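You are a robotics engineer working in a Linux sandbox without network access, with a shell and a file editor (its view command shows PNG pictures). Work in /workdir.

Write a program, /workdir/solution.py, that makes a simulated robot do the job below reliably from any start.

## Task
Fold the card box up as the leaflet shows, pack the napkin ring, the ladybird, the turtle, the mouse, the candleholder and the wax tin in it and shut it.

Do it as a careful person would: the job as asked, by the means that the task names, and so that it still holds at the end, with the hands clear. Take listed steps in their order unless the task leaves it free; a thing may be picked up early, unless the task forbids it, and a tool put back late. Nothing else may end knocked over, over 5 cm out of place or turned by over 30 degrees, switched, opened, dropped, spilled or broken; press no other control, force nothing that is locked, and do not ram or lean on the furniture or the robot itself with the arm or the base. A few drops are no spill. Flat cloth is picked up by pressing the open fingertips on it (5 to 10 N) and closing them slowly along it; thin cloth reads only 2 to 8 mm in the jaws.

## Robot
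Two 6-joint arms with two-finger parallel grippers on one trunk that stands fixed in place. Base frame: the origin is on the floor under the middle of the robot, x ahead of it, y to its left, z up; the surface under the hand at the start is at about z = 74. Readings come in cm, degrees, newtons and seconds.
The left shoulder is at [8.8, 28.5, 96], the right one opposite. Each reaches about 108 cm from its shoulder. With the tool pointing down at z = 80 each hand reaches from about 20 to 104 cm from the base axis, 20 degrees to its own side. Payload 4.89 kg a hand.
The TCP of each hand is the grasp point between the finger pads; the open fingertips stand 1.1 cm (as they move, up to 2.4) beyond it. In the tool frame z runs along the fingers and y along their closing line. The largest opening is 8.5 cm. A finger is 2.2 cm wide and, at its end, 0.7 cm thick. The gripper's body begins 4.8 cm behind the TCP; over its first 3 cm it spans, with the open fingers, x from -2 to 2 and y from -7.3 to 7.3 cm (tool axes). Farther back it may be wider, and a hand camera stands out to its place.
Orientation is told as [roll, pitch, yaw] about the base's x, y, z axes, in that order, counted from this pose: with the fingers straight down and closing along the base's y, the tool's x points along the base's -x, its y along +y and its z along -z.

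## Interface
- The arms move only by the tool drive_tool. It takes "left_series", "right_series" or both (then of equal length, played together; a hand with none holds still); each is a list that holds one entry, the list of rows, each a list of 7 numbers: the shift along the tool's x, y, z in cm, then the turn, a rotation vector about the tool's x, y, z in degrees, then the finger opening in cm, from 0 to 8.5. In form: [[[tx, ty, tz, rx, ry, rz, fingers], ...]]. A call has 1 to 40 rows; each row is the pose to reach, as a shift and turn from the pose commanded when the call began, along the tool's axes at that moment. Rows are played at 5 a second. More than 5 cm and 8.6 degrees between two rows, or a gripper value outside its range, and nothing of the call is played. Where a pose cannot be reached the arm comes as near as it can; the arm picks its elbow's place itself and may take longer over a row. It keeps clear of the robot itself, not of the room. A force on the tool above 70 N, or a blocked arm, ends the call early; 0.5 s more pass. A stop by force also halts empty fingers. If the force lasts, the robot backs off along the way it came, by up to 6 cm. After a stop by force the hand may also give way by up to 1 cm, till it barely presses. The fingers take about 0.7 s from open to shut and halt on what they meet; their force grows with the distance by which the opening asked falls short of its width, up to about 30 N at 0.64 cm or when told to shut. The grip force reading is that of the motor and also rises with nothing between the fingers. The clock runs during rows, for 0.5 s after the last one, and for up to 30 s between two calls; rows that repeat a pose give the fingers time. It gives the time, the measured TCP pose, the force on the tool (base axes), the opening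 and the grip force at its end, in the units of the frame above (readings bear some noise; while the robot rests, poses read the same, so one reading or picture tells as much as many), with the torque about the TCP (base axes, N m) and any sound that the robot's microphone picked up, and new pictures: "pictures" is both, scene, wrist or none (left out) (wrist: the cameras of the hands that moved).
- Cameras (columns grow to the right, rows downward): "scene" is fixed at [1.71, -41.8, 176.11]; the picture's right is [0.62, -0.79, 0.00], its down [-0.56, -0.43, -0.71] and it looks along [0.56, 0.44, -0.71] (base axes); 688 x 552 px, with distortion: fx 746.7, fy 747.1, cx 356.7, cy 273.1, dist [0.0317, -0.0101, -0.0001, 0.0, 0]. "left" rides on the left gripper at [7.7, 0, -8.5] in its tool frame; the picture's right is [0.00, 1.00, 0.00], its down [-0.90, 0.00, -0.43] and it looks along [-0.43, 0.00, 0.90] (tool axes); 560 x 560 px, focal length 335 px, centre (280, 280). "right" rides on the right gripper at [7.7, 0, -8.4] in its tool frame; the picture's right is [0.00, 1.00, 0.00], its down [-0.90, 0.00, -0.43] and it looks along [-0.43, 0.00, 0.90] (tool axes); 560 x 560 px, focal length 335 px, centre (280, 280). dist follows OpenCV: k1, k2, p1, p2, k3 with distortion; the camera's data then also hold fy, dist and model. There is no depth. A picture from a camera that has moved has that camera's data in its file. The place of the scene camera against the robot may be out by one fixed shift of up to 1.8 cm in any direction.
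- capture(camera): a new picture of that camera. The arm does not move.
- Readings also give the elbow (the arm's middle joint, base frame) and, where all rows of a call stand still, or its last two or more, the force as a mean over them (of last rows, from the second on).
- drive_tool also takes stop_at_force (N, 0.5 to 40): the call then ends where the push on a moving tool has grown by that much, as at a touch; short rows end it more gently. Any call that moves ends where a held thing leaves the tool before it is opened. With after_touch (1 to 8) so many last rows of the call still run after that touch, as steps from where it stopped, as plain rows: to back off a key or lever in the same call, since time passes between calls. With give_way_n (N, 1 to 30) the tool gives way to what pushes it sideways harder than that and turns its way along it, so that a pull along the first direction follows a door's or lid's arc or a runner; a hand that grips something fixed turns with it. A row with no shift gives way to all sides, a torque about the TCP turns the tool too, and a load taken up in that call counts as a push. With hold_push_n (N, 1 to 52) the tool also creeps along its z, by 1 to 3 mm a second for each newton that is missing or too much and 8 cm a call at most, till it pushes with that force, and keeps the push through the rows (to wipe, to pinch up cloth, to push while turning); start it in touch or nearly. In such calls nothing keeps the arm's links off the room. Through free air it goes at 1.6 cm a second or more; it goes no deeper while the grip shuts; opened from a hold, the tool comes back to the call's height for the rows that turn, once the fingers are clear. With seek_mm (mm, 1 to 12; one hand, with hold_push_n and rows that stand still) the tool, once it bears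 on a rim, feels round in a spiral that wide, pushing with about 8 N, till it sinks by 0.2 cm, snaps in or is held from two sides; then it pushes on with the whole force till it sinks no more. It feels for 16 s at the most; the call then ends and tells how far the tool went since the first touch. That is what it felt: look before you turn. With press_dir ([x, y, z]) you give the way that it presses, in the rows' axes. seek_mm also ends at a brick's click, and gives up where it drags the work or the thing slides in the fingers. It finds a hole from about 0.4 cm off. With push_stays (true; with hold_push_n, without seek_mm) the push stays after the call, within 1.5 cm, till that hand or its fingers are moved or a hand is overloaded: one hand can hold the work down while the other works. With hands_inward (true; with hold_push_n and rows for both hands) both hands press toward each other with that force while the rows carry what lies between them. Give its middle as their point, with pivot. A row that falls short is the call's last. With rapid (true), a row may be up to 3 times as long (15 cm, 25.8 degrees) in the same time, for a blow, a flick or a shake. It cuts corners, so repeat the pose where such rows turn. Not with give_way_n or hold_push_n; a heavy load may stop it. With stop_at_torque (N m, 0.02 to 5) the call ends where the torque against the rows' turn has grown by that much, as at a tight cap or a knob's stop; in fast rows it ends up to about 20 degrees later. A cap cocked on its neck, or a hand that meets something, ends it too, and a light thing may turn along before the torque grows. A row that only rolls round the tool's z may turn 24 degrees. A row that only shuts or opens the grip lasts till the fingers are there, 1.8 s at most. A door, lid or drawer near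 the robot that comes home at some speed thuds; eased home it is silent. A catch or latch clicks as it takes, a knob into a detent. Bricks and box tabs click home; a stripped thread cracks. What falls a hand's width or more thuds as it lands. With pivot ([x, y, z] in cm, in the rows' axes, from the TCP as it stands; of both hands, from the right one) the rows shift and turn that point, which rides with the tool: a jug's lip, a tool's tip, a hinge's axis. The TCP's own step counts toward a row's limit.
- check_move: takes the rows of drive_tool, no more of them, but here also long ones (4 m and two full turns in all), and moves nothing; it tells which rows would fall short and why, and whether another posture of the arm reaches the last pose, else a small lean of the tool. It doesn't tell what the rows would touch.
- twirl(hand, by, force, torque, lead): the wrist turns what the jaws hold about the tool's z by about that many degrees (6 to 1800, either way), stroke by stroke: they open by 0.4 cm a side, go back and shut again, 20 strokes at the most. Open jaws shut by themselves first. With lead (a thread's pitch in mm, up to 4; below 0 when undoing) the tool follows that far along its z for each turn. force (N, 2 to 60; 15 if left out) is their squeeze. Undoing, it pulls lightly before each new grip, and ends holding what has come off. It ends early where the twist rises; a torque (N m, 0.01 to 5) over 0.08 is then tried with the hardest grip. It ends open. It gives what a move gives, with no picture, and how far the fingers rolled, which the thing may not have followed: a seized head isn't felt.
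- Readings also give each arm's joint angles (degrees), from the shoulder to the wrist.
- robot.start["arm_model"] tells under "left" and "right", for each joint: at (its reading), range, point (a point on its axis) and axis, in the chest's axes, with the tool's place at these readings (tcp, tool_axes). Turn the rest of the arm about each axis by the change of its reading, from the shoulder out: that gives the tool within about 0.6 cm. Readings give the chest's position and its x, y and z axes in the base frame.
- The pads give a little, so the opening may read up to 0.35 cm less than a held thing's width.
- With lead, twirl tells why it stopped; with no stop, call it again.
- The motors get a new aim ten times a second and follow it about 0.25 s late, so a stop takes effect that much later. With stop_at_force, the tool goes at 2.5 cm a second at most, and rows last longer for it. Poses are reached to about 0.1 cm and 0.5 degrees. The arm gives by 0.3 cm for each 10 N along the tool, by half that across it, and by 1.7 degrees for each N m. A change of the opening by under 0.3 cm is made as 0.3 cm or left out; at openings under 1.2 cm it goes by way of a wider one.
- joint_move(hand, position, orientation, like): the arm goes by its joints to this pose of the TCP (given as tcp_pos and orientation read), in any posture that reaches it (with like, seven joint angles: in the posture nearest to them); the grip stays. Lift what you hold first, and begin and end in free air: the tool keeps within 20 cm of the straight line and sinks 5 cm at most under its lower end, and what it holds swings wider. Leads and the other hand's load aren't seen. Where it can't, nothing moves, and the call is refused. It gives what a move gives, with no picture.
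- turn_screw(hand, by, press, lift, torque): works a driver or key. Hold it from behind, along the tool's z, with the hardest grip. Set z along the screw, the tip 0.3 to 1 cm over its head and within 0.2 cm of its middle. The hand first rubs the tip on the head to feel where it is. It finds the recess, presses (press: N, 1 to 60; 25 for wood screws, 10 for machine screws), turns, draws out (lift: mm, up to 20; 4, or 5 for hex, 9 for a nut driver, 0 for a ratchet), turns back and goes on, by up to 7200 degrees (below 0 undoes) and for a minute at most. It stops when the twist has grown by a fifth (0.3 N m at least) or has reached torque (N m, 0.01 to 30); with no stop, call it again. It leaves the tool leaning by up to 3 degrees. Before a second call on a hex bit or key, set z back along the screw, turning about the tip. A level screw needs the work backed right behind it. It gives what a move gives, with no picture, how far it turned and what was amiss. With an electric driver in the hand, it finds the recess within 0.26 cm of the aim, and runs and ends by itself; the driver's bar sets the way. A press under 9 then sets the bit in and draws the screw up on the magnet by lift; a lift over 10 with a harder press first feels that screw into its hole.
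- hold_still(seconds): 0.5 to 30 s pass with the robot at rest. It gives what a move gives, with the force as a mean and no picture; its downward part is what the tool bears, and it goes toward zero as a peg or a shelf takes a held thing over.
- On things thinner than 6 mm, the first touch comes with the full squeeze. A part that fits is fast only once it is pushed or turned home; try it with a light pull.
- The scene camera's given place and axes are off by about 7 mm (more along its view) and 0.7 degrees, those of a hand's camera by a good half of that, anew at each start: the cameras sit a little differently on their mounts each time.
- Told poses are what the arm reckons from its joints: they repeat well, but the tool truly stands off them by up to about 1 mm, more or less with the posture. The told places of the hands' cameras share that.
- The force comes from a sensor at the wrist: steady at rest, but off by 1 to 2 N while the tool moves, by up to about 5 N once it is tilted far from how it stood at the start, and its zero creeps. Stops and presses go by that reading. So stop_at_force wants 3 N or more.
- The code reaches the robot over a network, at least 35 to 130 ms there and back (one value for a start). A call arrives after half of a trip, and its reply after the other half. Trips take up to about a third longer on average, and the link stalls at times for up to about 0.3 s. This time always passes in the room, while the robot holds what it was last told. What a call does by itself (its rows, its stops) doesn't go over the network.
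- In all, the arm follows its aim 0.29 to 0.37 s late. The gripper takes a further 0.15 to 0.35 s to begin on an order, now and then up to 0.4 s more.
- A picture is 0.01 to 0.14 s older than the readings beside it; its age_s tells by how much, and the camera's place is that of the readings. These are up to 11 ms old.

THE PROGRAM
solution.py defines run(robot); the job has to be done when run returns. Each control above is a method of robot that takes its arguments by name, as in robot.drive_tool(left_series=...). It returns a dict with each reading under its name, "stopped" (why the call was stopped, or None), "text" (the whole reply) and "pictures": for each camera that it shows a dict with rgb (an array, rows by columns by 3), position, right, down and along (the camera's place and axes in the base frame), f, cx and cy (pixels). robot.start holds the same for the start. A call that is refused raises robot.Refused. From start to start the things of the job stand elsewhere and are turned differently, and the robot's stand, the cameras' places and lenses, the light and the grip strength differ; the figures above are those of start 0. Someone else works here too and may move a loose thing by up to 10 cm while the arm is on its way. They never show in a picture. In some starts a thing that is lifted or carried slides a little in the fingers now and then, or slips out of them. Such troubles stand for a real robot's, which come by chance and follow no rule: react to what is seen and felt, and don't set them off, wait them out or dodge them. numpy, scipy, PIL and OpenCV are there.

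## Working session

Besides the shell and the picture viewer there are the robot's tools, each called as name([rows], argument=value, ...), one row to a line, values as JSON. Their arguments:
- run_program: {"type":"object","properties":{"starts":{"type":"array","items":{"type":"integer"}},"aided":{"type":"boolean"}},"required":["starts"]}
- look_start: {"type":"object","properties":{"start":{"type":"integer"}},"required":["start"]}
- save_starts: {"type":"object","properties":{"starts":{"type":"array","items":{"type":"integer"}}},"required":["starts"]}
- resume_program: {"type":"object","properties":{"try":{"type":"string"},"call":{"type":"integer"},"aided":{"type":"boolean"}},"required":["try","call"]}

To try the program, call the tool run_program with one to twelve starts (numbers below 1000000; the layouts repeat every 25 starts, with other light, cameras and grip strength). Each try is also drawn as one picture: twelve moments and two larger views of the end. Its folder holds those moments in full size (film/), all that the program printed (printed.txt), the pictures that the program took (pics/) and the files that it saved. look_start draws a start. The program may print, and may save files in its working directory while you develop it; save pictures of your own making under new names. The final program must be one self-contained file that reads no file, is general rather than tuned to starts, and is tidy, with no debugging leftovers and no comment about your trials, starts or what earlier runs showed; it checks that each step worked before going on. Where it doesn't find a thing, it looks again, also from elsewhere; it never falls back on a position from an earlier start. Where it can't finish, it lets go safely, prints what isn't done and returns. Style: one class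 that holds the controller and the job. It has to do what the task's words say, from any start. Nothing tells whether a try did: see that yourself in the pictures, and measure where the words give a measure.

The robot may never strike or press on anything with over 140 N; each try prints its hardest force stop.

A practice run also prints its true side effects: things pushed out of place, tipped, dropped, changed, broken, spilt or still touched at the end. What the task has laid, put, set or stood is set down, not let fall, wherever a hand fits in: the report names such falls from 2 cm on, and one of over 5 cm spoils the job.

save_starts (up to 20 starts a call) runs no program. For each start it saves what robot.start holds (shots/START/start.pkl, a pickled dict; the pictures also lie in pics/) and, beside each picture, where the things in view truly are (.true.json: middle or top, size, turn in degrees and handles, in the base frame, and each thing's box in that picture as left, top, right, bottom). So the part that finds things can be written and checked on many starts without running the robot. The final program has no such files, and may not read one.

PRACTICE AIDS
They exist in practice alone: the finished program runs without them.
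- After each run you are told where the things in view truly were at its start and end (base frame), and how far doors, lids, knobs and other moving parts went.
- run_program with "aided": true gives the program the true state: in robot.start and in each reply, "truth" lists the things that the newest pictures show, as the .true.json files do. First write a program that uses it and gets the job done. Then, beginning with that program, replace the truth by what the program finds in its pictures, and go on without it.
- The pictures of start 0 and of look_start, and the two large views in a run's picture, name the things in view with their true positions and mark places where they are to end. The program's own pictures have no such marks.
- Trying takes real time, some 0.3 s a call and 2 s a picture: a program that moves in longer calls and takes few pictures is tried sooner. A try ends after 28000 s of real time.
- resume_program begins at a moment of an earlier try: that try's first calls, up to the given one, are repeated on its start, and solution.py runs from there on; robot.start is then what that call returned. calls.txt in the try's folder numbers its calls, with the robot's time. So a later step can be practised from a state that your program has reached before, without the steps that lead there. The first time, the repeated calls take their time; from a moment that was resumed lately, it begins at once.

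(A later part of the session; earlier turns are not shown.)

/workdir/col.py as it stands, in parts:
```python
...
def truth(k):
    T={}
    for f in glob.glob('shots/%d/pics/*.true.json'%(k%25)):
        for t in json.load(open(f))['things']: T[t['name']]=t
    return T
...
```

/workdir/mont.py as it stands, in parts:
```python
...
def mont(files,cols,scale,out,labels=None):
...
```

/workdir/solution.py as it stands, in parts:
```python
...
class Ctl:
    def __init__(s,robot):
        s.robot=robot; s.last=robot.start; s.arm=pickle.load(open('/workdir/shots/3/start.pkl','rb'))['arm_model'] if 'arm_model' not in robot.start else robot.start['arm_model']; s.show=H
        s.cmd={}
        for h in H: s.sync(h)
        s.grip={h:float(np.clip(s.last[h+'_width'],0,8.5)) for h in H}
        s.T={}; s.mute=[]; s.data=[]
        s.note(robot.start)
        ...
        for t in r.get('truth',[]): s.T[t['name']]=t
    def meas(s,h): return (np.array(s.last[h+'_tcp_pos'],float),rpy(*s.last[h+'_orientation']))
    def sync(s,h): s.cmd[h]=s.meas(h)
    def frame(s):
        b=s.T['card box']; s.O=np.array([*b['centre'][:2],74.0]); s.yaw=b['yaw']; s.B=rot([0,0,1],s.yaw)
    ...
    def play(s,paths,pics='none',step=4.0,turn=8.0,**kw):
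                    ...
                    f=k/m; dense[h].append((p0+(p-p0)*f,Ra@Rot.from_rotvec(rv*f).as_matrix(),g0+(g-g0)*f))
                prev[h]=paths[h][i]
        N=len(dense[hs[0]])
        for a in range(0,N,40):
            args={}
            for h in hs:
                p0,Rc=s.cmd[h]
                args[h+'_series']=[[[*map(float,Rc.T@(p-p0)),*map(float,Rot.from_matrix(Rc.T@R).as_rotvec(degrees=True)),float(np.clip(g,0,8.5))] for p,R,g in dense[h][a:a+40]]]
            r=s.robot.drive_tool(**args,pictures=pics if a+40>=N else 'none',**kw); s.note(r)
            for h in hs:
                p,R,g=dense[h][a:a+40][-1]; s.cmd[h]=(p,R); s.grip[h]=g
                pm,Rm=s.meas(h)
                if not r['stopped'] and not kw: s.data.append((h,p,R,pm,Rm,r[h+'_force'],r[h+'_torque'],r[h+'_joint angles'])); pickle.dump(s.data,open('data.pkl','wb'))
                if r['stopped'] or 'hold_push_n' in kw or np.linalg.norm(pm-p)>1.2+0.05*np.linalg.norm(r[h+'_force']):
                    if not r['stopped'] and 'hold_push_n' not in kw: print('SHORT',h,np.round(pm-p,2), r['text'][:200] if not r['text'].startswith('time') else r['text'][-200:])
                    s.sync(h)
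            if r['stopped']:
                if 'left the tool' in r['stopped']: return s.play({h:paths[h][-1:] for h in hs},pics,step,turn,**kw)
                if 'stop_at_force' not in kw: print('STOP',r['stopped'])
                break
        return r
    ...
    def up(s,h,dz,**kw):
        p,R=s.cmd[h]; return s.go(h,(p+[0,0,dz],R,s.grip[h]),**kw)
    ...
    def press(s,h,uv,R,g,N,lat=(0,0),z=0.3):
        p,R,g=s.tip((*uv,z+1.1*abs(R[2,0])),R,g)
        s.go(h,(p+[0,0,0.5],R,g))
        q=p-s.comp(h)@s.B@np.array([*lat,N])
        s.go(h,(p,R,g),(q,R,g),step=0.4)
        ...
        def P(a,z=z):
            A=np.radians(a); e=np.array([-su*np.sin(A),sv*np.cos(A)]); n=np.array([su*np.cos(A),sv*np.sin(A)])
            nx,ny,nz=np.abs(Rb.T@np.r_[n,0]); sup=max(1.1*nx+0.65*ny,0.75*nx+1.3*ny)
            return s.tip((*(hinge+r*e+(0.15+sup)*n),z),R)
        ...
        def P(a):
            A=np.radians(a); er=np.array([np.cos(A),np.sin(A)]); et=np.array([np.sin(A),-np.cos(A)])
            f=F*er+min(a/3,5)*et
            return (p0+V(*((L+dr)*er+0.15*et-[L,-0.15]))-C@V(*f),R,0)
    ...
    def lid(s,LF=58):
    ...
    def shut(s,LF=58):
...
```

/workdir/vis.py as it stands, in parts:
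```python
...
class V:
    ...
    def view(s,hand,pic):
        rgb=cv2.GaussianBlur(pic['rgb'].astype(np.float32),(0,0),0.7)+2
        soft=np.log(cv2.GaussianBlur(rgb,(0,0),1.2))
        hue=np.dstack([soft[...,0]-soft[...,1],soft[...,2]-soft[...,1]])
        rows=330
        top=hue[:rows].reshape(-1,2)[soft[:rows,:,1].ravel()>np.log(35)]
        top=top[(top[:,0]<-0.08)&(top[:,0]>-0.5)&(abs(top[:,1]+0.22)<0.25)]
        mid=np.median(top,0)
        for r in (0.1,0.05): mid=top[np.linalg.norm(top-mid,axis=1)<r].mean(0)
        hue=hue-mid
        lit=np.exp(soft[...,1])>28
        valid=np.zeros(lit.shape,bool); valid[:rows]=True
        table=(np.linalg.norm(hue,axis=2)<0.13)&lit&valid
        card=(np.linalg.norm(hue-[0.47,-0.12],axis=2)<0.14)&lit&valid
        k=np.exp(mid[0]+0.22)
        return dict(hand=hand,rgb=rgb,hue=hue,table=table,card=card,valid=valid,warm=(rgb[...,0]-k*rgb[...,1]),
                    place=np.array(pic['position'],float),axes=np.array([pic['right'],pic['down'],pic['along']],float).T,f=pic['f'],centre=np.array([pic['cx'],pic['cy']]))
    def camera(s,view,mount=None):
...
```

```bash
cd /workdir
cat > src/a_head.py <<'E'
"""Folds a flat mailer box, packs six small things in it and shuts the lid.

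Units are cm, degrees, newtons and seconds. The box frame has its origin on the table under the
middle of the box floor, v toward the lid, u across it (away from the robot) and z up. A hand's
pose is seven numbers: TCP x, y, z, yaw, the lean of its body toward x and y, and the opening.
A step that does not go as planned raises RuntimeError and is tried again after a fresh look.
"""
from functools import partial

import cv2
import numpy as np
from scipy import ndimage
from scipy.optimize import least_squares
from scipy.spatial.transform import Rotation

HANDS = ("left", "right")
UP = np.array([0.0, 0.0, 1.0])
TOOL_DOWN = np.diag([-1.0, 1.0, -1.0])
OPEN = 8.5
REACH = 80.6  # longest span from shoulder to wrist that is used
CARD = 0.3
WALL = 5.15  # height of the rolled front wall

# Panel: parent, a point of its hinge, the way from the hinge to its free edge, its flat outline.
PANELS = {
    "floor": (None, None, None, [(-9.15, -8.65), (9.15, -8.65), (9.15, 8.65), (-9.15, 8.65)]),
    "front": ("floor", (0, -8.65), (0, -1), [(-9.2, -8.65), (9.2, -8.65), (9.2, -13.47), (-9.2, -13.47)]),
    "rim": ("front", (0, -13.47), (0, -1), [(-8.95, -13.47), (8.95, -13.47), (8.95, -14.16), (-8.95, -14.16)]),
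    "inner": ("rim", (0, -14.16), (0, -1), [
        (-8.95, -14.16), (-8.6, -18.9), (-6.6, -18.9), (-6.6, -19.2), (-3.2, -19.2), (-3.2, -18.9),
        (3.2, -18.9), (3.2, -19.2), (6.6, -19.2), (6.6, -18.9), (8.6, -18.9), (8.95, -14.16)]),
    "back": ("floor", (0, 8.65), (0, 1), [(-9.2, 8.65), (9.2, 8.65), (9.2, 13.47), (-9.2, 13.47)]),
    "lid": ("back", (0, 13.47), (0, 1), [(-8.7, 13.47), (8.7, 13.47), (8.7, 29.76), (-8.7, 29.76)]),
    "flap": ("lid", (0, 29.76), (0, 1), [(-8.28, 29.76), (8.28, 29.76), (7.1, 33.75), (-7.1, 33.75)]),
}
SIDES = {"near": -1, "far": 1}
for side, sign in SIDES.items():
    for part, parent, hinge, way, corners in (
        ("side", "floor", (9.15, 0), (1, 0), [(9.15, -8.32), (13.98, -8.32), (13.98, 8.32), (9.15, 8.32)]),
        ("front ear", side + " side", (0, -8.32), (0, -1),
         [(9.5, -8.32), (9.5, -14.42), (12.8, -14.42), (13.8, -12.4), (13.8, -8.32)]),
        ("back ear", side + " side", (0, 8.32), (0, 1),
         [(9.5, 8.32), (9.5, 13.85), (12.8, 13.85), (13.8, 11.8), (13.8, 8.32)]),
        ("wing", "lid", (8.7, 0), (1, 0), [(8.7, 14.0), (9.4, 14.1), (10.2, 14.6), (11.1, 15.5), (11.9, 16.8),
                                           (12.75, 18.3), (12.75, 27.5), (8.7, 29.13)]),
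    ):
        PANELS[f"{side} {part}"] = (parent, (hinge[0] * sign, hinge[1]), (way[0] * sign, way[1]),
                                    [(u * sign, v) for u, v in corners])

# Things in packing order. Seen from above each is an oval, a ring or a hexagon of one colour with
# the half axes "body", at the height "level". "size" is its whole length and its gripped width.
# "slot" is its place in the box: u, v and the yaw of its long axis.
THINGS = {
    "napkin ring": dict(colour="silver", shape="ring", body=(2.15, 2.15), level=2.0, size=(4.3, 4.1),
                        slot=(5.6, -2.7, 0)),
    "ladybird": dict(colour="red", shape="oval", body=(2.3, 1.5), level=0.9, size=(5.8, 3.0),
                     slot=(-4.6, 4.3, 90)),
    "turtle": dict(colour="lime", shape="oval", body=(2.5, 1.6), level=0.9, size=(5.9, 3.3),
                   slot=(0.9, 3.6, 90)),
    "mouse": dict(colour="silver", shape="oval", body=(2.25, 1.45), level=1.0, size=(5.9, 3.1),
                  slot=(-0.4, -3.4, 90)),
    "candleholder": dict(colour="brass", shape="hexagon", body=(2.1, 2.1), level=1.0, size=(4.2, 3.6),
                         slot=(5.5, 3.4, 0)),
    "wax tin": dict(colour="blue", shape="disc", body=(2.2, 2.2), level=1.0, size=(4.4, 4.4),
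                    slot=(-5.4, -2.7, 0)),
}

# What each stage of the work needs, in the box frame: "clear" are rectangles (half width, first v,
# last v) free of other things, "rests" points over the table, "keys" the hands' farthest poses
# (hand, u, v, z, yaw, lean, toward).
STAGES = {
    "tray": dict(clear=[(14.6, -15, 34.5), (9.6, -20, 0), (18, -1, 6), (3, -23.5, 0)],
                 rests=[(-9.2, -9), (0, -22), (16.5, 2.5), (0, 27)],
                 keys=[("left", 15.9, 2.5, 0, -90, 0, 0), ("right", 0, -5, 5, 0, 0, 0),
                       ("right", 13, -11, 1, 0, 18, -150)]),
    "lid": dict(clear=[(12.3, -12, 12), (17, 12, 38)],
                rests=[(-9.2, -9), (-9.2, 29), (15.5, 23.5), (0, 36)],
                keys=[("left", 14.7, 23.5, 0, -90, 0, 0), ("right", 2, 19, 0.6, 0, 35, -90),
                      ("right", 5.5, 3.4, 0.8, 0, 4, -145)]),
}


def spin(vector):
    """The rotation matrix of a rotation vector in degrees."""
    return cv2.Rodrigues(np.radians(np.asarray(vector, float)))[0]


def unit(degrees):
    return np.array([np.cos(np.radians(degrees)), np.sin(np.radians(degrees))])


def bearing(vector):
    return float(np.degrees(np.arctan2(vector[1], vector[0])))


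def wrap(degrees, period=360):
    return (degrees + period / 2) % period - period / 2


def to_world(place, points):
    """Plane points given in the frame of place (x, y, yaw), in the base frame."""
    c, s = unit(place[2])
    return np.asarray(points, float) @ np.array([[c, s], [-s, c]]) + place[:2]


def to_local(place, points):
    c, s = unit(place[2])
    return (np.asarray(points, float) - place[:2]) @ np.array([[c, -s], [s, c]])


def gap(points, half_x, half_y):
    """Signed distances of points from a rectangle round the origin."""
    beyond = np.abs(points) - [half_x, half_y]
    return np.linalg.norm(np.maximum(beyond, 0), axis=-1) + np.minimum(beyond.max(-1), 0)


def sample(image, pixels):
    pixels = pixels.astype(np.float32)
    return cv2.remap(image.astype(np.float32), pixels[..., 0], pixels[..., 1], cv2.INTER_LINEAR)


def attitude(pose):
    """The tool's axes at a pose."""
    return spin([-pose[5], pose[4], 0]) @ spin(UP * pose[3]) @ TOOL_DOWN


def finger_reach(jaw):
    """How far the fingertips stand beyond the TCP at an opening."""
    return np.interp(jaw, [0, 2, 4, 6, 7.5, OPEN], [2.42, 2.38, 2.2, 1.86, 1.46, 1.1])


def fingertip(pose):
    return pose[:3] + attitude(pose)[:, 2] * finger_reach(pose[6])


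def posed(tip, yaw=0, lean=(0, 0), jaw=0, across=0):
    """The pose that has at tip the point of the fingertips `across` along their closing line."""
    pose = np.r_[0.0, 0.0, 0.0, yaw, lean, jaw]
    pose[:3] = tip - attitude(pose) @ [0, across, finger_reach(jaw)]
    return pose


def shifted(pose, by):
    return pose + np.r_[by, 0, 0, 0, 0]


def opened(pose, jaw):
    return np.r_[pose[:6], jaw]


E
cat > src/b_motion.py <<'E'
class BoxPacker:
    """The controller of both arms and the job."""

    def __init__(self, robot):
        self.robot = robot
        self.reply = robot.start
        self.arms = robot.start["arm_model"]
        self.aim = {hand: self.measured(hand, 0) for hand in HANDS}
        self.zero = {hand: np.zeros(3) for hand in HANDS}
        self.mount = {hand: np.zeros(6) for hand in HANDS}
        self.sounds = ""
        self.carried = None  # hand, thing's name and the TCP's height over what it stood on
        self.table = 74.0
        self.outline = None  # the table top's corners
        self.clutter = self.tall = np.zeros((0, 2))
        self.box = np.zeros(3)  # x, y, yaw
        self.fold = dict.fromkeys(PANELS, 0.0)
        self.stage = None
        self.things = {}  # name: x, y, yaw
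        self.packed = []

    # ------------------------------------------------------------------ arms

    def measured(self, hand, near_yaw):
        axes = Rotation.from_euler("xyz", self.reply[hand + "_orientation"], degrees=True).as_matrix() @ TOOL_DOWN
        back = -axes[:, 2]
        lean = unit(bearing(back)) * np.degrees(np.arctan2(np.hypot(*back[:2]), back[2]))
        yaw = bearing(-spin([lean[1], -lean[0], 0]) @ axes[:, 0])
        width = np.clip(self.reply[hand + "_width"], 0, OPEN)
        return np.r_[self.reply[hand + "_tcp_pos"], near_yaw + wrap(yaw - near_yaw), lean, width]

    def tare(self, hand):
        self.zero[hand] = np.array(self.reply[hand + "_force"], float)

    def force(self, hand):
        return np.array(self.reply[hand + "_force"], float) - self.zero[hand]

    def give(self, hand, force):
        """How far the arm, as it stands, yields to a force on the tool."""
        arm, angles = self.arms[hand], self.reply[hand + "_joint angles"]
        axes, origin, lines = np.eye(3), np.zeros(3), []
        for joint in (0, 1, 3, 4, 5, 6):
            axis, point = np.array(arm["axis"][joint]), np.array(arm["point"][joint])
            lines.append((axes @ axis, axes @ point + origin))
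            turn = spin(axis * (angles[joint] - arm["at"][joint]))
            origin, axes = origin + axes @ (point - turn @ point), axes @ turn
        tcp = axes @ arm["tcp"] + origin
        levers = np.array([np.cross(axis, tcp - point) for axis, point in lines]).T / 100
        along = attitude(self.aim[hand])[:, 2]
        joints = (levers * [0.036, 0.033, 0.025, 0.16, 0.15, 0.15]) @ levers.T
        return (joints + 0.0158 * np.eye(3) + 0.013 * np.outer(along, along)) @ force

    def shoulder(self, hand):
        return np.add(self.arms[hand]["point"][0], self.reply["chest position"])

    def posture(self, hand, pose):
        """The span from shoulder to wrist and the wrist's roll that a pose takes."""
        axes = attitude(pose)
        wrist = pose[:3] - 24.21 * axes[:, 2] - self.shoulder(hand)
        offset = 13.4 if hand == "right" else -13.4
        heading = bearing(wrist) - np.degrees(np.arcsin(offset / np.hypot(*wrist[:2])))
        normal = np.r_[unit(heading + 90), 0]
        link = np.cross(axes[:, 2], normal)
        link /= np.linalg.norm(link)
        roll = bearing([-link @ axes[:, 0], link @ axes[:, 1]])
        plain = pose[3] - heading
        return np.linalg.norm(wrist - 10 * link - offset * normal), plain + wrap(abs(roll) * np.sign(plain) - plain)

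    def reaches(self, hand, pose, spare=0.0):
        span, roll = self.posture(hand, pose)
        return span <= REACH - spare and abs(roll) <= 171

    def leaned(self, hand, pose, spare=0.0):
        """The pose, leaned about the fingertips toward the shoulder as far as the reach asks for."""
        tip = fingertip(pose)
        home = unit(bearing(self.shoulder(hand) - tip))
        for extra in range(50):
            trial = posed(tip, pose[3], pose[4:6] + home * extra, pose[6])
            if self.posture(hand, trial)[0] <= REACH - spare:
                break
        return trial

    def drive(self, hands, rows, **options):
        """One call of drive_tool. Gives the reason if it was stopped."""
        series = {}
        for i, hand in enumerate(hands):
            axes = attitude(self.aim[hand])
            series[hand + "_series"] = [[[
                *(axes.T @ (pose[:3] - self.aim[hand][:3])).tolist(),
                *Rotation.from_matrix(axes.T @ attitude(pose)).as_rotvec(degrees=True).tolist(),
                float(np.clip(pose[6], 0, OPEN))] for pose in rows[:, i]]]
        self.reply = self.robot.drive_tool(**series, pictures="none", **options)
        self.sounds += "".join(line for line in self.reply["text"].splitlines() if line.startswith("heard"))
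        stopped = self.reply["stopped"]
        for i, hand in enumerate(hands):
            self.aim[hand] = rows[-1, i].copy()
            reached = self.measured(hand, rows[-1, i, 3])
            slack = 0.9 + 0.05 * np.linalg.norm(self.reply[hand + "_force"])
            if not stopped and np.linalg.norm(reached[:3] - self.aim[hand][:3]) > slack:
                stopped = f"the {hand} hand fell short"
        if stopped:
            for hand in hands:
                self.aim[hand][:6] = self.measured(hand, self.aim[hand][3])[:6]
        return stopped

    def play(self, paths, step=4.0, swing=7.5, guard=None):
        """Moves hands together through lists of poses. With guard, tells whether a touch ended it."""
        hands = list(paths)
        marks = np.array([[self.aim[hand], *paths[hand]] for hand in hands]).swapaxes(0, 1)
        rows = []
        for start, end in zip(marks, marks[1:]):
            change = end - start
            length = np.linalg.norm(change[:, :3], axis=1).max() / step
            angle = (np.abs(change[:, 3]) + np.linalg.norm(change[:, 4:6], axis=1)).max() / swing
            rows.extend(np.linspace(start, end, int(max(length, angle, 0.5) + 0.999) + 1)[1:])
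        rows = np.array(rows)
        while len(rows):
            stopped = self.drive(hands, rows[:40], **({"stop_at_force": guard} if guard else {}))
            if not stopped:
                rows = rows[40:]
            elif "left the tool" in stopped and not self.carried:
                # Lifting open fingers off the card can be taken for losing a held thing.
                return self.play({hand: paths[hand][-1:] for hand in hands}, step, swing, guard)
            elif guard and "left the tool" not in stopped and "fell short" not in stopped:
                return True
            else:
                raise RuntimeError(stopped)
        return False

    def go(self, hand, *poses, **options):
        return self.play({hand: poses}, **options)

    def grip(self, hand, jaw):
        self.go(hand, *[opened(self.aim[hand], jaw)] * 4)
        return self.reply[hand + "_width"]

    def wait(self, seconds):
        self.reply = self.robot.hold_still(seconds=seconds)

    def raised(self, hand, pose, height):
        """The pose with the fingertips at least this high over the table."""
        return self.leaned(hand, shifted(pose, UP * max(0, self.table + height - fingertip(pose)[2])))

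    def travel(self, hand, goal, height=9.0):
        """Goes up, across at a safe height and down to the goal."""
        first, last = self.raised(hand, self.aim[hand], height), self.raised(hand, goal, height)
        between = [self.leaned(hand, pose) for pose in np.linspace(first, last, 4)[1:-1]]
        self.go(hand, first, *between, last, goal)

    def park(self, hand):
        spot = np.r_[self.shoulder(hand)[:2] * [1, 1.1 if hand == "left" else 0.6] + [54, 0], self.table + 24]
        self.travel(hand, posed(spot, jaw=OPEN), 16)

    def at(self, u, v, z, yaw=0, lean=0, toward=0, jaw=0, across=0):
        """A pose given in the box frame; the hand's body leans toward that bearing."""
        tip = np.r_[to_world(self.box, (u, v)), self.table + z]
        return posed(tip, yaw + self.box[2], lean * unit(toward + self.box[2]), jaw, across)

    def along(self, u, v, z):
        """A direction or force given in the box frame."""
        return spin(UP * self.box[2]) @ [u, v, z]

    def approach(self, hand, contact, height=9.0):
        """Brings the fingers' lowest corner to just over the height of contact. Gives the touching pose."""
        axes = attitude(contact)
        contact = shifted(contact, UP * (1.1 * abs(axes[2, 0]) + (0.65 + contact[6] / 2) * abs(axes[2, 1])))
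        self.travel(hand, self.raised(hand, contact, fingertip(contact)[2] - self.table + 6), height)
        if self.go(hand, shifted(contact, UP * 0.6), guard=6):
            raise RuntimeError("something is under the fingers")
        self.tare(hand)
        return contact

    def hold(self, hand, contact, push, against=(0, 0)):
        """Presses the box down, braced against the sideways push that the other hand will give."""
        contact = self.approach(hand, contact)
        self.go(hand, contact, shifted(contact, -self.give(hand, self.along(*against, push))), step=0.4)
        if self.force(hand)[2] < 0.55 * push:
            raise RuntimeError("the holding hand does not bear on the box")

E
cat > src/c_vision.py <<'E'
    # ------------------------------------------------------------------ pictures

    def snap(self, hand):
        """Takes a picture with a hand's camera (fingers open) and sorts its pixels by colour."""
        self.reply = self.robot.capture(camera=hand)
        return self.sorted_view(hand, self.reply["pictures"][hand])

    @staticmethod
    def sorted_view(hand, picture):
        rgb = cv2.GaussianBlur(picture["rgb"].astype(np.float32), (0, 0), 0.7) + 2
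        logs = np.log(cv2.GaussianBlur(rgb, (0, 0), 1.2))
        hue = logs[..., ::2] - logs[..., 1:2]
        seen = np.zeros(hue.shape[:2], bool)
        seen[2:322, 2:-2] = seen[2:470, 185:375] = True  # what the fingers leave free
        lit = seen & (logs[..., 1] > np.log(24))
        greens = hue[lit & (abs(hue[..., 0] + 0.29) < 0.21) & (abs(hue[..., 1] + 0.22) < 0.25)]
        if len(greens) < 2000:
            raise RuntimeError("the picture does not show the table")
        cast = np.median(greens, axis=0)
        for radius in (0.1, 0.05):
            cast = np.median(greens[np.linalg.norm(greens - cast, axis=1) < radius], axis=0)
        red, blue = np.moveaxis(hue - cast, 2, 0)
        colours = dict(
            table=np.hypot(red, blue) < 0.13,
            card=np.hypot(red - 0.49, (blue + 0.15) * 0.9) < 0.17,
            silver=(abs(red - 0.24) < 0.15) & (abs(blue - 0.16) < 0.12),
            brass=((blue < -0.36) & (red > 0.14)) | (rgb[..., :2].min(2) > 240),
            lime=(blue < -0.25) & (red < 0.12),
            blue=(blue > 0.27) & (red < 0.22),
            red=(red > 0.75) & (blue > -0.25))
        return dict({name: mask & lit for name, mask in colours.items()}, hand=hand, seen=seen,
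                    warmth=rgb[..., 0] - np.exp(cast[0] - cast[1] + 0.34) * rgb[..., 2],
                    position=np.array(picture["position"], float), focal=picture["f"],
                    axes=np.array([picture["right"], picture["down"], picture["along"]], float).T,
                    centre=np.array([picture["cx"], picture["cy"]]) - 0.5)

    def view_from(self, hand, pose, height=16):
        self.travel(hand, self.leaned(hand, opened(pose, OPEN)), height)
        self.go(hand, self.aim[hand])
        return self.snap(hand)

    def project(self, view, points, mounts=None):
        mount = (mounts or self.mount)[view["hand"]]
        local = (points - view["position"] - view["axes"] @ mount[:3]) @ view["axes"] @ spin(mount[3:])
        return view["centre"] + view["focal"] * local[..., :2] / np.maximum(local[..., 2:], 1)

    def grid(self, z, step, low=(40, -70), high=(125, 85)):
        x, y = np.meshgrid(np.arange(low[0], high[0], step), np.arange(low[1], high[1], step), indexing="ij")
        return np.dstack([x, y, np.full(x.shape, self.table + z)])

    def overhead(self, views, colour, grid):
        """Where any of the views shows a colour, drawn on a level grid."""
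        return np.max([sample(view[colour], self.project(view, grid)) for view in views], axis=0)

    # ------------------------------------------------------------------ seeing the box

    def frames(self, box, fold, table=None):
        """For each panel the rotation and shift that take its flat outline to the base frame."""
        frames = {}
        for name, (parent, hinge, way, _) in PANELS.items():
            if parent is None:
                frames[name] = spin(UP * box[2]), np.r_[box[:2], (table or self.table) + CARD / 2]
            else:
                axes, origin = frames[parent]
                turn, point = spin(np.array([way[1], -way[0], 0]) * fold[name]), np.r_[hinge, 0.0]
                frames[name] = axes @ turn, origin + axes @ (point - turn @ point)
        return frames

    @staticmethod
    def faces(frames):
        return [np.array([(u, v, z) for u, v in PANELS[name][3]]) @ axes.T + origin
                for name, (axes, origin) in frames.items() for z in (-CARD / 2, CARD / 2)]

    def silhouette(self, view, frames):
        mask = np.zeros(view["seen"].shape, np.uint8)
        for face in self.faces(frames):
            cv2.fillPoly(mask, [np.round(self.project(view, face) * 16).astype(np.int32)], 1, shift=4)
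        return mask

    def match_edges(self, view, frames, span):
        """Pairs points of the model's silhouette with card edges up to span pixels away.

        Gives the pairs of each panel and the number of points that the picture contradicts.
        """
        mask = self.silhouette(view, frames)
        ground = view["table"] | view["silver"]
        steps = np.arange(-span - 3, span + 3.1, 0.5)
        pairs, clashes = [], 0
        for name, (axes, origin) in frames.items():
            corners = np.array([(u, v, 0.0) for u, v in PANELS[name][3]])
            edges = [(a, b - a, np.linalg.norm(b - a)) for a, b in zip(corners, np.roll(corners, -1, 0))]
            marks = [(a + way * t / length, way / length) for a, way, length in edges if length > 1
                     for t in np.linspace(0.45, length - 0.45, int(length / 0.7))]
            points, ways = map(np.array, zip(*marks))
            world = points @ axes.T + origin
            pixels = self.project(view, world)
            tangents = self.project(view, world + 0.1 * ways @ axes.T) - pixels
            normals = tangents[:, ::-1] * [1, -1] / (np.linalg.norm(tangents, axis=1, keepdims=True) + 1e-9)

            def profile(image, offsets):
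                return sample(image, pixels[:, None] + normals[:, None] * np.array(offsets)[:, None])

            normals *= np.where(np.diff(profile(mask, [-5, 5])) > 0, -1, 1)
            outward = ((self.project(view, world + 0.1 * axes[:, 2]) - pixels) * normals).sum(1)
            points[:, 2] = np.sign(outward) * CARD / 2
            pixels = self.project(view, points @ axes.T + origin)
            usable = ((profile(mask, [2.5, 5, 8]).max(1) < 0.5) & (profile(mask, [-2, -5]).min(1) > 0.5)
                      & (profile(view["seen"], [-6, 6]).min(1) > 0.99))
            warmth, card, bare = (profile(image, steps) for image in (view["warmth"], view["card"], ground))
            crossing = (warmth[:, 6:-7] > 0) & (warmth[:, 7:-6] <= 0) & (card[:, :-13] > 0.5) & (bare[:, 13:] > 0.5)
            hit = usable & crossing.any(1)
            index = np.where(crossing, abs(steps[6:-7]), np.inf).argmin(1)[:, None] + 6
            before, after = np.take_along_axis(warmth, index, 1), np.take_along_axis(warmth, index + 1, 1)
            offsets = steps[index] + 0.5 * before / np.maximum(before - after, 1e-6)
            pairs.append((name, points[hit], (pixels + normals * offsets)[hit], normals[hit]))
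            wrong = (profile(view["table"], [-5, -3]).min(1) > 0.5) | (profile(view["card"], [3, 5]).min(1) > 0.5)
            clashes += int((usable & ~hit & wrong).sum())
        return pairs, clashes

    def fit_box(self, views, spans=(8, 4, 3), unsure=(), table_spread=None):
        """Fits the box's place and its folds to the views; with table_spread also cameras and table."""
        names = [name for name in PANELS if abs(self.fold[name]) > 5 or name in unsure]
        prior = np.r_[self.box, [self.fold[name] for name in names]]
        spread = np.r_[50, 50, 200, [12 if name in unsure else 2 for name in names]]
        if table_spread:
            prior, spread = np.r_[prior, np.zeros(12), self.table], np.r_[spread, np.full(12, 0.3), table_spread]

        def unpack(x):
            fold = {**self.fold, **dict(zip(names, x[3:]))}
            mounts = dict(zip(HANDS, x[-13:-1].reshape(2, 6))) if table_spread else self.mount
            return fold, mounts, self.frames(x[:3], fold, x[-1] if table_spread else None)

        def misses(x):
            _, mounts, frames = unpack(x)
            result = []
            for view, (pairs, _) in zip(views, matches):
                world = np.vstack([points @ frames[name][0].T + frames[name][1] for name, points, _, _ in pairs])
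                pixels, normals = (np.vstack([pair[i] for pair in pairs]) for i in (2, 3))
                result.append(((self.project(view, world, mounts) - pixels) * normals).sum(1))
            return np.concatenate(result)

        x = prior
        for span in spans:
            _, self.mount, frames = unpack(x)
            matches = [self.match_edges(view, frames, span) for view in views]
            x = least_squares(lambda x: np.r_[misses(x), 2 * (x - prior) / spread], x, loss="soft_l1").x
        errors = np.abs(misses(x))
        good = int((errors < 1.5).sum())
        bad = len(errors) - good + sum(clashes for _, clashes in matches)
        if good < 30 or bad > 0.25 * good:
            raise RuntimeError("the box does not look as expected")
        self.box, (self.fold, self.mount, _) = x[:3], unpack(x)
        if table_spread:
            self.table = x[-1]

    def guess_fold(self, views, name, angles):
        """Sets a fold to the angle, of those given, that explains the views; the first is expected."""
        def mismatch(angle):
            frames = self.frames(self.box, {**self.fold, name: angle})
            return sum(np.where(self.silhouette(view, frames), view["table"] | view["silver"], view["card"]).sum()
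                       for view in views)
        self.fold[name] = float(angles[np.argmin([mismatch(angle) - 150 * (angle == angles[0]) for angle in angles])])

    def search_box(self, views):
        """Finds the box anywhere on the table."""
        step, half = 0.5, 72
        grid = self.grid(CARD, step)
        evidence = np.pad(self.overhead(views, "card", grid) - self.overhead(views, "table", grid), half)
        best = -np.inf
        for yaw in range(-180, 180, 3):
            shape = np.zeros((2 * half + 1,) * 2, np.float32)
            for face in self.faces(self.frames((0, 0, yaw), self.fold)):
                cv2.fillPoly(shape, [np.round(face[:, 1::-1] / step + half).astype(np.int32)], 1)
            scores = cv2.matchTemplate(evidence, 2 * shape - cv2.dilate(shape, np.ones((7, 7))), cv2.TM_CCORR)
            if scores.max() > best:
                best = scores.max()
                self.box = np.r_[grid[np.unravel_index(scores.argmax(), scores.shape)][:2], yaw]

    def inspect(self, hand, u, v, yaw, expect=None, height=23):
        """Looks at the box from above and refits it. expect: the panels just folded and their angles."""
        view = self.view_from(hand, self.at(u, v, height, yaw, jaw=OPEN), 9)
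        for name, angle in (expect or {}).items():
            self.guess_fold([view], name, [angle, *range(-40 if "ear" in name else 0, 111, 10)])
        self.fit_box([view], unsure=expect or ())
        return view

    # ------------------------------------------------------------------ seeing the table and the things

    def find(self, name, view, near=None, within=3.0, floor=0.0):
        """The best match of a thing in a view, anywhere or near a point: its score and (x, y, yaw)."""
        thing = THINGS[name]
        (length, width), shape = thing["body"], thing["shape"]
        step = 0.25 if near is None else 0.1
        bounds = () if near is None else (near[:2] - within - 3.6, near[:2] + within + 3.6)
        grid = self.grid(floor + thing["level"], step, *bounds)
        own = self.overhead([view], thing["colour"], grid)
        if shape in ("disc", "hexagon"):  # bridge the label or the bore
            bridge = cv2.getStructuringElement(cv2.MORPH_ELLIPSE, (int(1.7 / step) * 2 + 1,) * 2)
            own = cv2.morphologyEx(own, cv2.MORPH_CLOSE, bridge)
        crowded = 1 - self.overhead([view], "table", grid) - self.overhead([view], "card", grid)
        half = int(3.6 / step)
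        offsets = np.moveaxis(np.mgrid[-half:half + 1, -half:half + 1], 0, 2) * step
        centres = grid[half:-half, half:-half, :2]
        taken = np.zeros(centres.shape[:2])
        for other, place in self.things.items():
            if other != name and near is None:
                taken += np.linalg.norm(centres - place[:2], axis=2) < 2.5

        def mean(image, weights):
            return cv2.matchTemplate(image, (weights / weights.sum()).astype(np.float32), cv2.TM_CCORR)

        best = -np.inf, None
        for yaw in np.arange(0, {"oval": 180, "hexagon": 60}.get(shape, 1), 15 if near is None else 3):
            x, y = np.moveaxis(to_local((0, 0, yaw), offsets), 2, 0)
            radius = np.hypot(x * width / length, y)
            if shape == "hexagon":
                radius *= np.cos(np.radians(wrap(np.degrees(np.arctan2(y, x)) - 90, 60))) / np.cos(np.pi / 6)
            body = np.clip((width - radius) / step + 0.5, 0, 1)
            scores = -taken - 0.5 * mean(own, abs(radius - width - 0.5) < 0.5)
            scores -= 0.7 * mean(crowded, abs(radius - width - 0.75) < 0.25)
            if shape == "ring":
                body *= np.clip((radius - width + 0.45) / step + 0.5, 0, 1)
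                scores -= mean(own, radius < 0.6 * width)
            scores += mean(own, body)
            if scores.max() > best[0]:
                best = scores.max(), np.r_[centres[np.unravel_index(scores.argmax(), scores.shape)], yaw]
        return best

    def find_things(self, views):
        """Finds the things that are not packed; one that is not seen is forgotten."""
        self.things = {name: self.things[name] for name in self.packed}
        for name in sorted(THINGS.keys() - self.things.keys(), key=lambda name: (name == "mouse", name)):
            found = [self.find(name, view) for view in views]
            middle = np.median([place[:2] for place in self.things.values()] or [self.box[:2]], axis=0)
            score, place = max(found, key=lambda match: match[0] - 0.004 * np.linalg.norm(match[1][:2] - middle))
            if score > 0.55:
                self.things[name] = place

    def map_table(self, views):
        """Notes the table top's outline and whatever else stands on it."""
        step = 0.5
        grid = self.grid(0, step)
        frames = self.frames(self.box, self.fold)
        for view in views:
            view["beside"] = view["seen"] & (cv2.dilate(self.silhouette(view, frames), np.ones((13, 13))) == 0)
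        bare = self.overhead(views, "table", grid) > 0.5
        top = grid[ndimage.binary_opening(bare, np.ones((7, 7)))][:, :2]
        self.outline = cv2.convexHull(top.astype(np.float32))[:, 0].astype(float)
        covered = (self.overhead(views, "beside", grid) > 0.99) & ~bare & (self.inside_table(grid[..., :2]) > 1.5)
        for place in self.things.values():
            covered &= np.linalg.norm(grid[..., :2] - place[:2], axis=2) > 3.6
        covered = ndimage.binary_opening(covered, np.ones((3, 3)))
        labels, _ = ndimage.label(covered)
        large = covered & (np.bincount(labels.ravel())[labels] * step ** 2 > 250)
        self.clutter = grid[::2, ::2, :2][covered[::2, ::2]]
        self.tall = grid[::2, ::2, :2][large[::2, ::2]]

    def inside_table(self, points):
        """How far points lie inside the table's edges."""
        ways = np.roll(self.outline, -1, 0) - self.outline
        normals = ways[:, ::-1] * [-1, 1] / np.linalg.norm(ways, axis=1, keepdims=True)
        normals *= np.sign(((self.outline.mean(0) - self.outline) * normals).sum(1, keepdims=True))
        return (points @ normals.T - (self.outline * normals).sum(1)).min(-1)

    def high_views(self, aside=0.0):
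        """Pictures of the whole table from both hands."""
        for hand in HANDS:
            self.go(hand, self.raised(hand, self.aim[hand], 16))
        views = []
        for x, lean in ((80, -12), (66, 0)):
            goals = {hand: posed(np.r_[x, y + aside, self.table + 37], lean=(lean, 0), jaw=OPEN)
                     for hand, y in zip(HANDS, (24, -18))}
            self.play({hand: [self.leaned(hand, goal)] * 2 for hand, goal in goals.items()})
            views += [self.snap(hand) for hand in HANDS]
        return views

    def survey(self):
        """Finds the box, the things and the free table anew."""
        views = self.high_views()
        try:
            self.fit_box(views)
        except RuntimeError:
            self.search_box(views)
            self.fit_box(views, (14, 8, 4, 3))
        self.find_things(views)
        for aside in (-12, 10):
            if len(self.things) < len(THINGS):
                views += self.high_views(aside)
                self.find_things(views)
        self.map_table(views)

    def calibrate(self):
        """Fits the cameras' mounts to the flat blank and feels for the table's height."""
        views = self.high_views()
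        self.search_box(views)
        self.fit_box(views, (14, 8, 4, 3), table_spread=2.0)
        x, y = min(self.box[0], 76), self.box[1]
        for hand, other, stops in (("right", "left", ((-16, 0), (-12, 80))), ("left", "right", ((8, -75), (4, 70)))):
            self.park(other)
            for aside, yaw in stops:
                views.append(self.view_from(hand, posed(np.r_[x - 2, y + aside, self.table + 24], yaw, jaw=OPEN)))
        self.fit_box(views, table_spread=2.0)
        over = self.leaned("left", posed(np.r_[self.box[:2], self.table + 2]))
        self.travel("left", over)
        if not self.go("left", shifted(over, -3.5 * UP), step=0.15, guard=4):
            raise RuntimeError("the table is not felt")
        self.table = fingertip(self.measured("left", 0))[2] - CARD
        views.append(self.view_from("left", posed(np.r_[x, y + 4, self.table + 26], jaw=OPEN)))
        self.fit_box(views, table_spread=0.01)

E
```

```text
(no output)
```

```bash
cd /workdir && python3 - <<'E'
s=open('src/c_vision.py').read()
s=s.replace('''        self.reply = self.robot.capture(camera=hand)
        return self.sorted_view(hand, self.reply["pictures"][hand])
''','''        return self.sorted_view(hand, self.robot.capture(camera=hand)["pictures"][hand])
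''')
s=s.replace('''            if other != name and near is None:
                taken += np.linalg.norm(centres - place[:2], axis=2) < 2.5''','''            if other != name:
                taken += np.linalg.norm(centres - place[:2], axis=2) < 2.0''')
open('src/c_vision.py','w').write(s)
s=open('src/b_motion.py').read()
s=s.replace('''    def at(self, u, v, z, yaw=0, lean=0, toward=0, jaw=0, across=0):
        """A pose given in the box frame; the hand's body leans toward that bearing."""
        tip = np.r_[to_world(self.box, (u, v)), self.table + z]
        return posed(tip, yaw + self.box[2], lean * unit(toward + self.box[2]), jaw, across)
''','''    def at(self, u, v, z, yaw=0, lean=0, toward=0, jaw=0, across=0, box=None):
        """A pose given in the box frame; the hand's body leans toward that bearing."""
        box = self.box if box is None else box
        tip = np.r_[to_world(box, (u, v)), self.table + z]
        return posed(tip, yaw + box[2], lean * unit(toward + box[2]), jaw, across)
''')
s=s.replace('''    def hold(self, hand, contact, push, against=(0, 0)):
        """Presses the box down, braced against the sideways push that the other hand will give."""
        contact = self.approach(hand, contact)
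        self.go(''','''    def press(self, hand, contact, push, against=(0, 0)):
        """Presses the box down, braced against the sideways push that the other hand will give."""
        self.go(''')
s=s.replace('''            raise RuntimeError("the holding hand does not bear on the box")
''','''            raise RuntimeError("the holding hand does not bear on the box")

    def hold(self, hand, contact, push=33, against=(0, 0), height=9.0):
        self.press(hand, self.approach(hand, contact, height), push, against)
''')
s=s.replace("None  # hand, thing's name and the TCP's height over what it stood on","None  # the hand that holds a thing, and the pose at which it took it")
open('src/b_motion.py','w').write(s)
s=open('src/a_head.py').read()
s=s.replace('''# What each stage of the work needs, in the box frame: "clear" are rectangles (half width, first v,
# last v) free of other things, "rests" points over the table, "keys" the hands' farthest poses
# (hand, u, v, z, yaw, lean, toward).''','''# What each stage of the work needs, in the box frame. Rectangles (half width, first v, last v) give
# the box's "body" and what must be "clear" of other things. "rests" must lie over the table. The
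# flap edge "brink" must not lie just at the table's edge. "keys" are the hands' farthest poses
# (hand, u, v, z, yaw, lean, toward).''')
s=s.replace('''    "tray": dict(clear=[(14.6, -15, 34.5), (9.6, -20, 0), (18, -1, 6), (3, -23.5, 0)],
                 rests=[(-9.2, -9), (0, -22), (16.5, 2.5), (0, 27)],''','''    "tray": dict(body=[(14.2, -14.6, 29.5), (9.1, -19.4, 34)],
                 clear=[(14.6, -15, 34.5), (9.6, -20, 0), (18, -1, 6), (3, -23.5, 0)],
                 rests=[(-8.2, -9), (0, -22), (16.5, 2.5), (0, 27)], brink=(-14, 2.5),''')
s=s.replace('''    "lid": dict(clear=[(12.3, -12, 12), (17, 12, 38)],
                rests=[(-9.2, -9), (-9.2, 29), (15.5, 23.5), (0, 36)],''','''    "lid": dict(body=[(9.6, -9.1, 14), (13, 14, 34)],
                clear=[(12.3, -12, 12), (17, 12, 38)],
                rests=[(-8.2, -9), (-7, 29), (15.5, 23.5), (0, 35.5)], brink=(-12.75, 23.5),''')
open('src/a_head.py','w').write(s)
E
cat > src/d_plan.py <<'E'
    # ------------------------------------------------------------------ bringing the box within reach

    def thing_points(self, names):
        """Points that fill the footprints of things."""
        disc = np.array([radius * unit(angle) for radius in (0.5, 0.3, 0.1) for angle in range(0, 360, 20)])
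        return np.vstack([np.zeros((0, 2))] + [to_world(self.things[name], disc * THINGS[name]["size"])
                                               for name in names])

    def box_points(self):
        """Points along the edges of all panels."""
        return np.vstack([np.linspace(a, b, int(np.linalg.norm(b - a) * 2) + 2)
                          for face in self.faces(self.frames(self.box, self.fold))
                          for a, b in zip(face, np.roll(face, -1, 0))])

    @staticmethod
    def zone_gaps(rectangles, boxes, points):
        """The least distance of each point from the rectangles, with the box at any of the places."""
        local = np.array([to_local(box, points) for box in boxes])
        return np.min([gap(local - [0, (first + last) / 2], half, (last - first) / 2)
                       for half, first, last in rectangles], axis=(0, 1))

    def in_way(self, rectangles, boxes):
        return {name for name in self.things.keys() - self.packed
                if self.zone_gaps(rectangles, boxes, self.thing_points([name])).min() < 0.2}

    def suits(self, stage, box, spare=0.0):
        """Whether a stage can be worked with the box at this place."""
        needs = STAGES[stage]
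        return (abs(box[2]) < 7
                and self.inside_table(to_world(box, needs["rests"])).min() > spare
                and abs(self.inside_table(to_world(box, needs["brink"]))) > 1 + spare
                and all(self.reaches(hand, self.at(*key, box=box), spare) for hand, *key in needs["keys"])
                and np.all(self.zone_gaps(needs["clear"], [box], self.clutter) > spare))

    def choose_station(self, stage):
        """A place near the table's front edge that suits a stage and has the fewest things in the way."""
        edge = self.outline[:, 0].min()
        places = [np.array([edge + inset, y, 0]) for inset in (10.7, 10.0, 9.3) for y in range(-4, 29)]
        places = [box for box in places if self.suits(stage, box, 0.8)]
        if not places:
            raise RuntimeError("there is no room to work on the box")
        return min(places, key=lambda box: 10 * len(self.in_way(STAGES[stage]["clear"], [box]))
                   + 0.1 * abs(box[1] - 10) - 0.5 * box[0])

    def plan_route(self, stage, goal):
        """Places for the box, close together, on a way to the goal that sweeps past other things."""
        def sweep(*marks):
            return np.vstack([np.linspace(a, b, int(np.linalg.norm((b - a) * [1, 1, 0.55]) / 1.2) + 2)
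                              for a, b in zip(marks, marks[1:])])

        def cost(route):
            bumps = np.clip(0.5 - self.zone_gaps(body, route, clutter), 0, None).sum()
            overhang = max(0, 8 - self.inside_table(route[:, :2]).min())
            return 100 * (bumps + overhang) + 25 * len(self.in_way(body, route)) + len(route)

        body = STAGES[stage]["body"]
        clutter = self.clutter[np.linalg.norm(self.clutter - (self.box + goal)[:2] / 2, axis=1) < 42]
        detours = [np.array([x, y, yaw]) for x in np.linspace(self.box[0], goal[0], 4)
                   for y in np.arange(min(self.box[1], goal[1]), max(self.box[1], goal[1]) + 9, 3)
                   for yaw in np.linspace(self.box[2], goal[2], 3)]
        return min([sweep(self.box, goal)] + [sweep(self.box, via, goal) for via in detours], key=cost)

    def drag(self, route):
        """Slides the box along a route under the fingertips of both hands."""
        def borne(spot):
            return min(self.inside_table(to_world(box, spot)) for box in route) > 2.5

        walled = max(self.fold["near side"], self.fold["far side"]) > 30
        spots = {"left": next(filter(borne, [(u, v) for v in (25, 20, 16, 11) for u in (0, 5, -5)]), None),
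                 "right": (0, 3) if walled else (0, -7)}
        if spots["left"] is None:
            raise RuntimeError("the lid has no table under it")
        if self.packed:
            del spots["right"]
        tracks, contacts = {}, {}
        for hand, spot in spots.items():
            lean = (0, 10) if hand == "left" else (0, -35 if walled else -15)
            tracks[hand] = np.array([np.r_[to_world(box, spot), self.table + CARD] for box in route])
            lean = max((self.leaned(hand, posed(tip, lean=lean), 1.5)[4:6] for tip in tracks[hand]),
                       key=np.linalg.norm)
            contacts[hand] = self.approach(hand, posed(tracks[hand][0], lean=lean), 14)
        for hand, contact in contacts.items():
            self.press(hand, contact, 18)
        self.play({hand: [shifted(self.aim[hand], tip - track[0]) for tip in track[1:]]
                   for hand, track in tracks.items()}, step=0.8)
        self.box = route[-1].copy()
        self.play({hand: [self.raised(hand, self.aim[hand], 3)] for hand in tracks}, step=1)

    def take_station(self, stage):
        """Gets the box to where a stage can be worked, with nothing in the way."""
        needs = STAGES[stage]
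        for _ in range(6):
            self.survey()
            if self.suits(stage, self.box) and not self.in_way(needs["clear"], [self.box]):
                self.stage = stage
                return
            goal = self.choose_station(stage)
            route = self.plan_route(stage, goal)
            zones = [(needs["body"], route), (needs["clear"], [goal])]
            blocking = set().union(*(self.in_way(*zone) for zone in zones))
            for name in sorted(blocking, key=lambda name: self.things[name][1]):
                self.set_aside(name, zones + [(STAGES["lid"]["clear"], [np.r_[goal[0], 10, 0]])])
            if not blocking:
                self.drag(route)
        raise RuntimeError("the box does not get to a place where it can be worked on")

E
cat > src/e_fold.py <<'E'
    # ------------------------------------------------------------------ folding

    def brace(self, u, v, against=(0, 0)):
        """The right hand holds the box down, leaning out of the left hand's way."""
        self.hold("right", self.at(u, v, CARD, 0, 35, -90), against=against)

    def lift_edge(self, hand, hinge, out, length, yaw, top, push=15.0):
        """Starts a flat flap rising: the back of the shut fingers takes its cut edge up by friction."""
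        hinge, out = np.array(hinge, float), np.array(out, float)
        inner_face = -0.65 * np.sign(out @ unit(yaw + 90))
        plane = np.array([self.along(*out, 0), UP])

        def spot(r, z):
            return self.at(*(hinge + out * r), z, yaw, 2, bearing(-out), across=inner_face)

        def felt():
            return plane @ self.force(hand)

        overhangs = self.inside_table(to_world(self.box, hinge + out * length)) < 0
        level, wanted = (-0.3, np.array([push, 0])) if overhangs else (0, np.array([push, 5]))
        self.travel(hand, spot(length + 0.9, 0.8), 7)
        self.tare(hand)
        bearing_on = shifted(spot(length - 0.2, level), -self.give(hand, wanted @ plane))
        self.go(hand, spot(length + 0.8, level - 0.1), spot(length + 0.2, level - 0.1), bearing_on, step=0.3)
        for _ in range(4):
            miss = (felt() - wanted) * [1, not overhangs]
            if abs(miss[0]) < 2.5 and -3 < miss[1] < 4:
                break
            self.go(hand, *[shifted(self.aim[hand], self.give(hand, miss @ plane))] * 2)
        if felt()[0] < 0.6 * push:
            raise RuntimeError("the flap's edge is not felt")
        touching = shifted(self.aim[hand], self.give(hand, felt() @ plane))

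        def arc(angle, radius):
            radial, back = unit(angle), unit(angle - 90)
            place = radius * radial + 0.15 * back - [length, -0.15]
            load = push * radial + min(angle / 3, 5) * back
            return shifted(touching, place @ plane - self.give(hand, load @ plane))

        self.go(hand, arc(0, length))
        radius, marks = length, (0, 8, 16, 26, 37, top)
        for start, end in zip(marks, marks[1:]):
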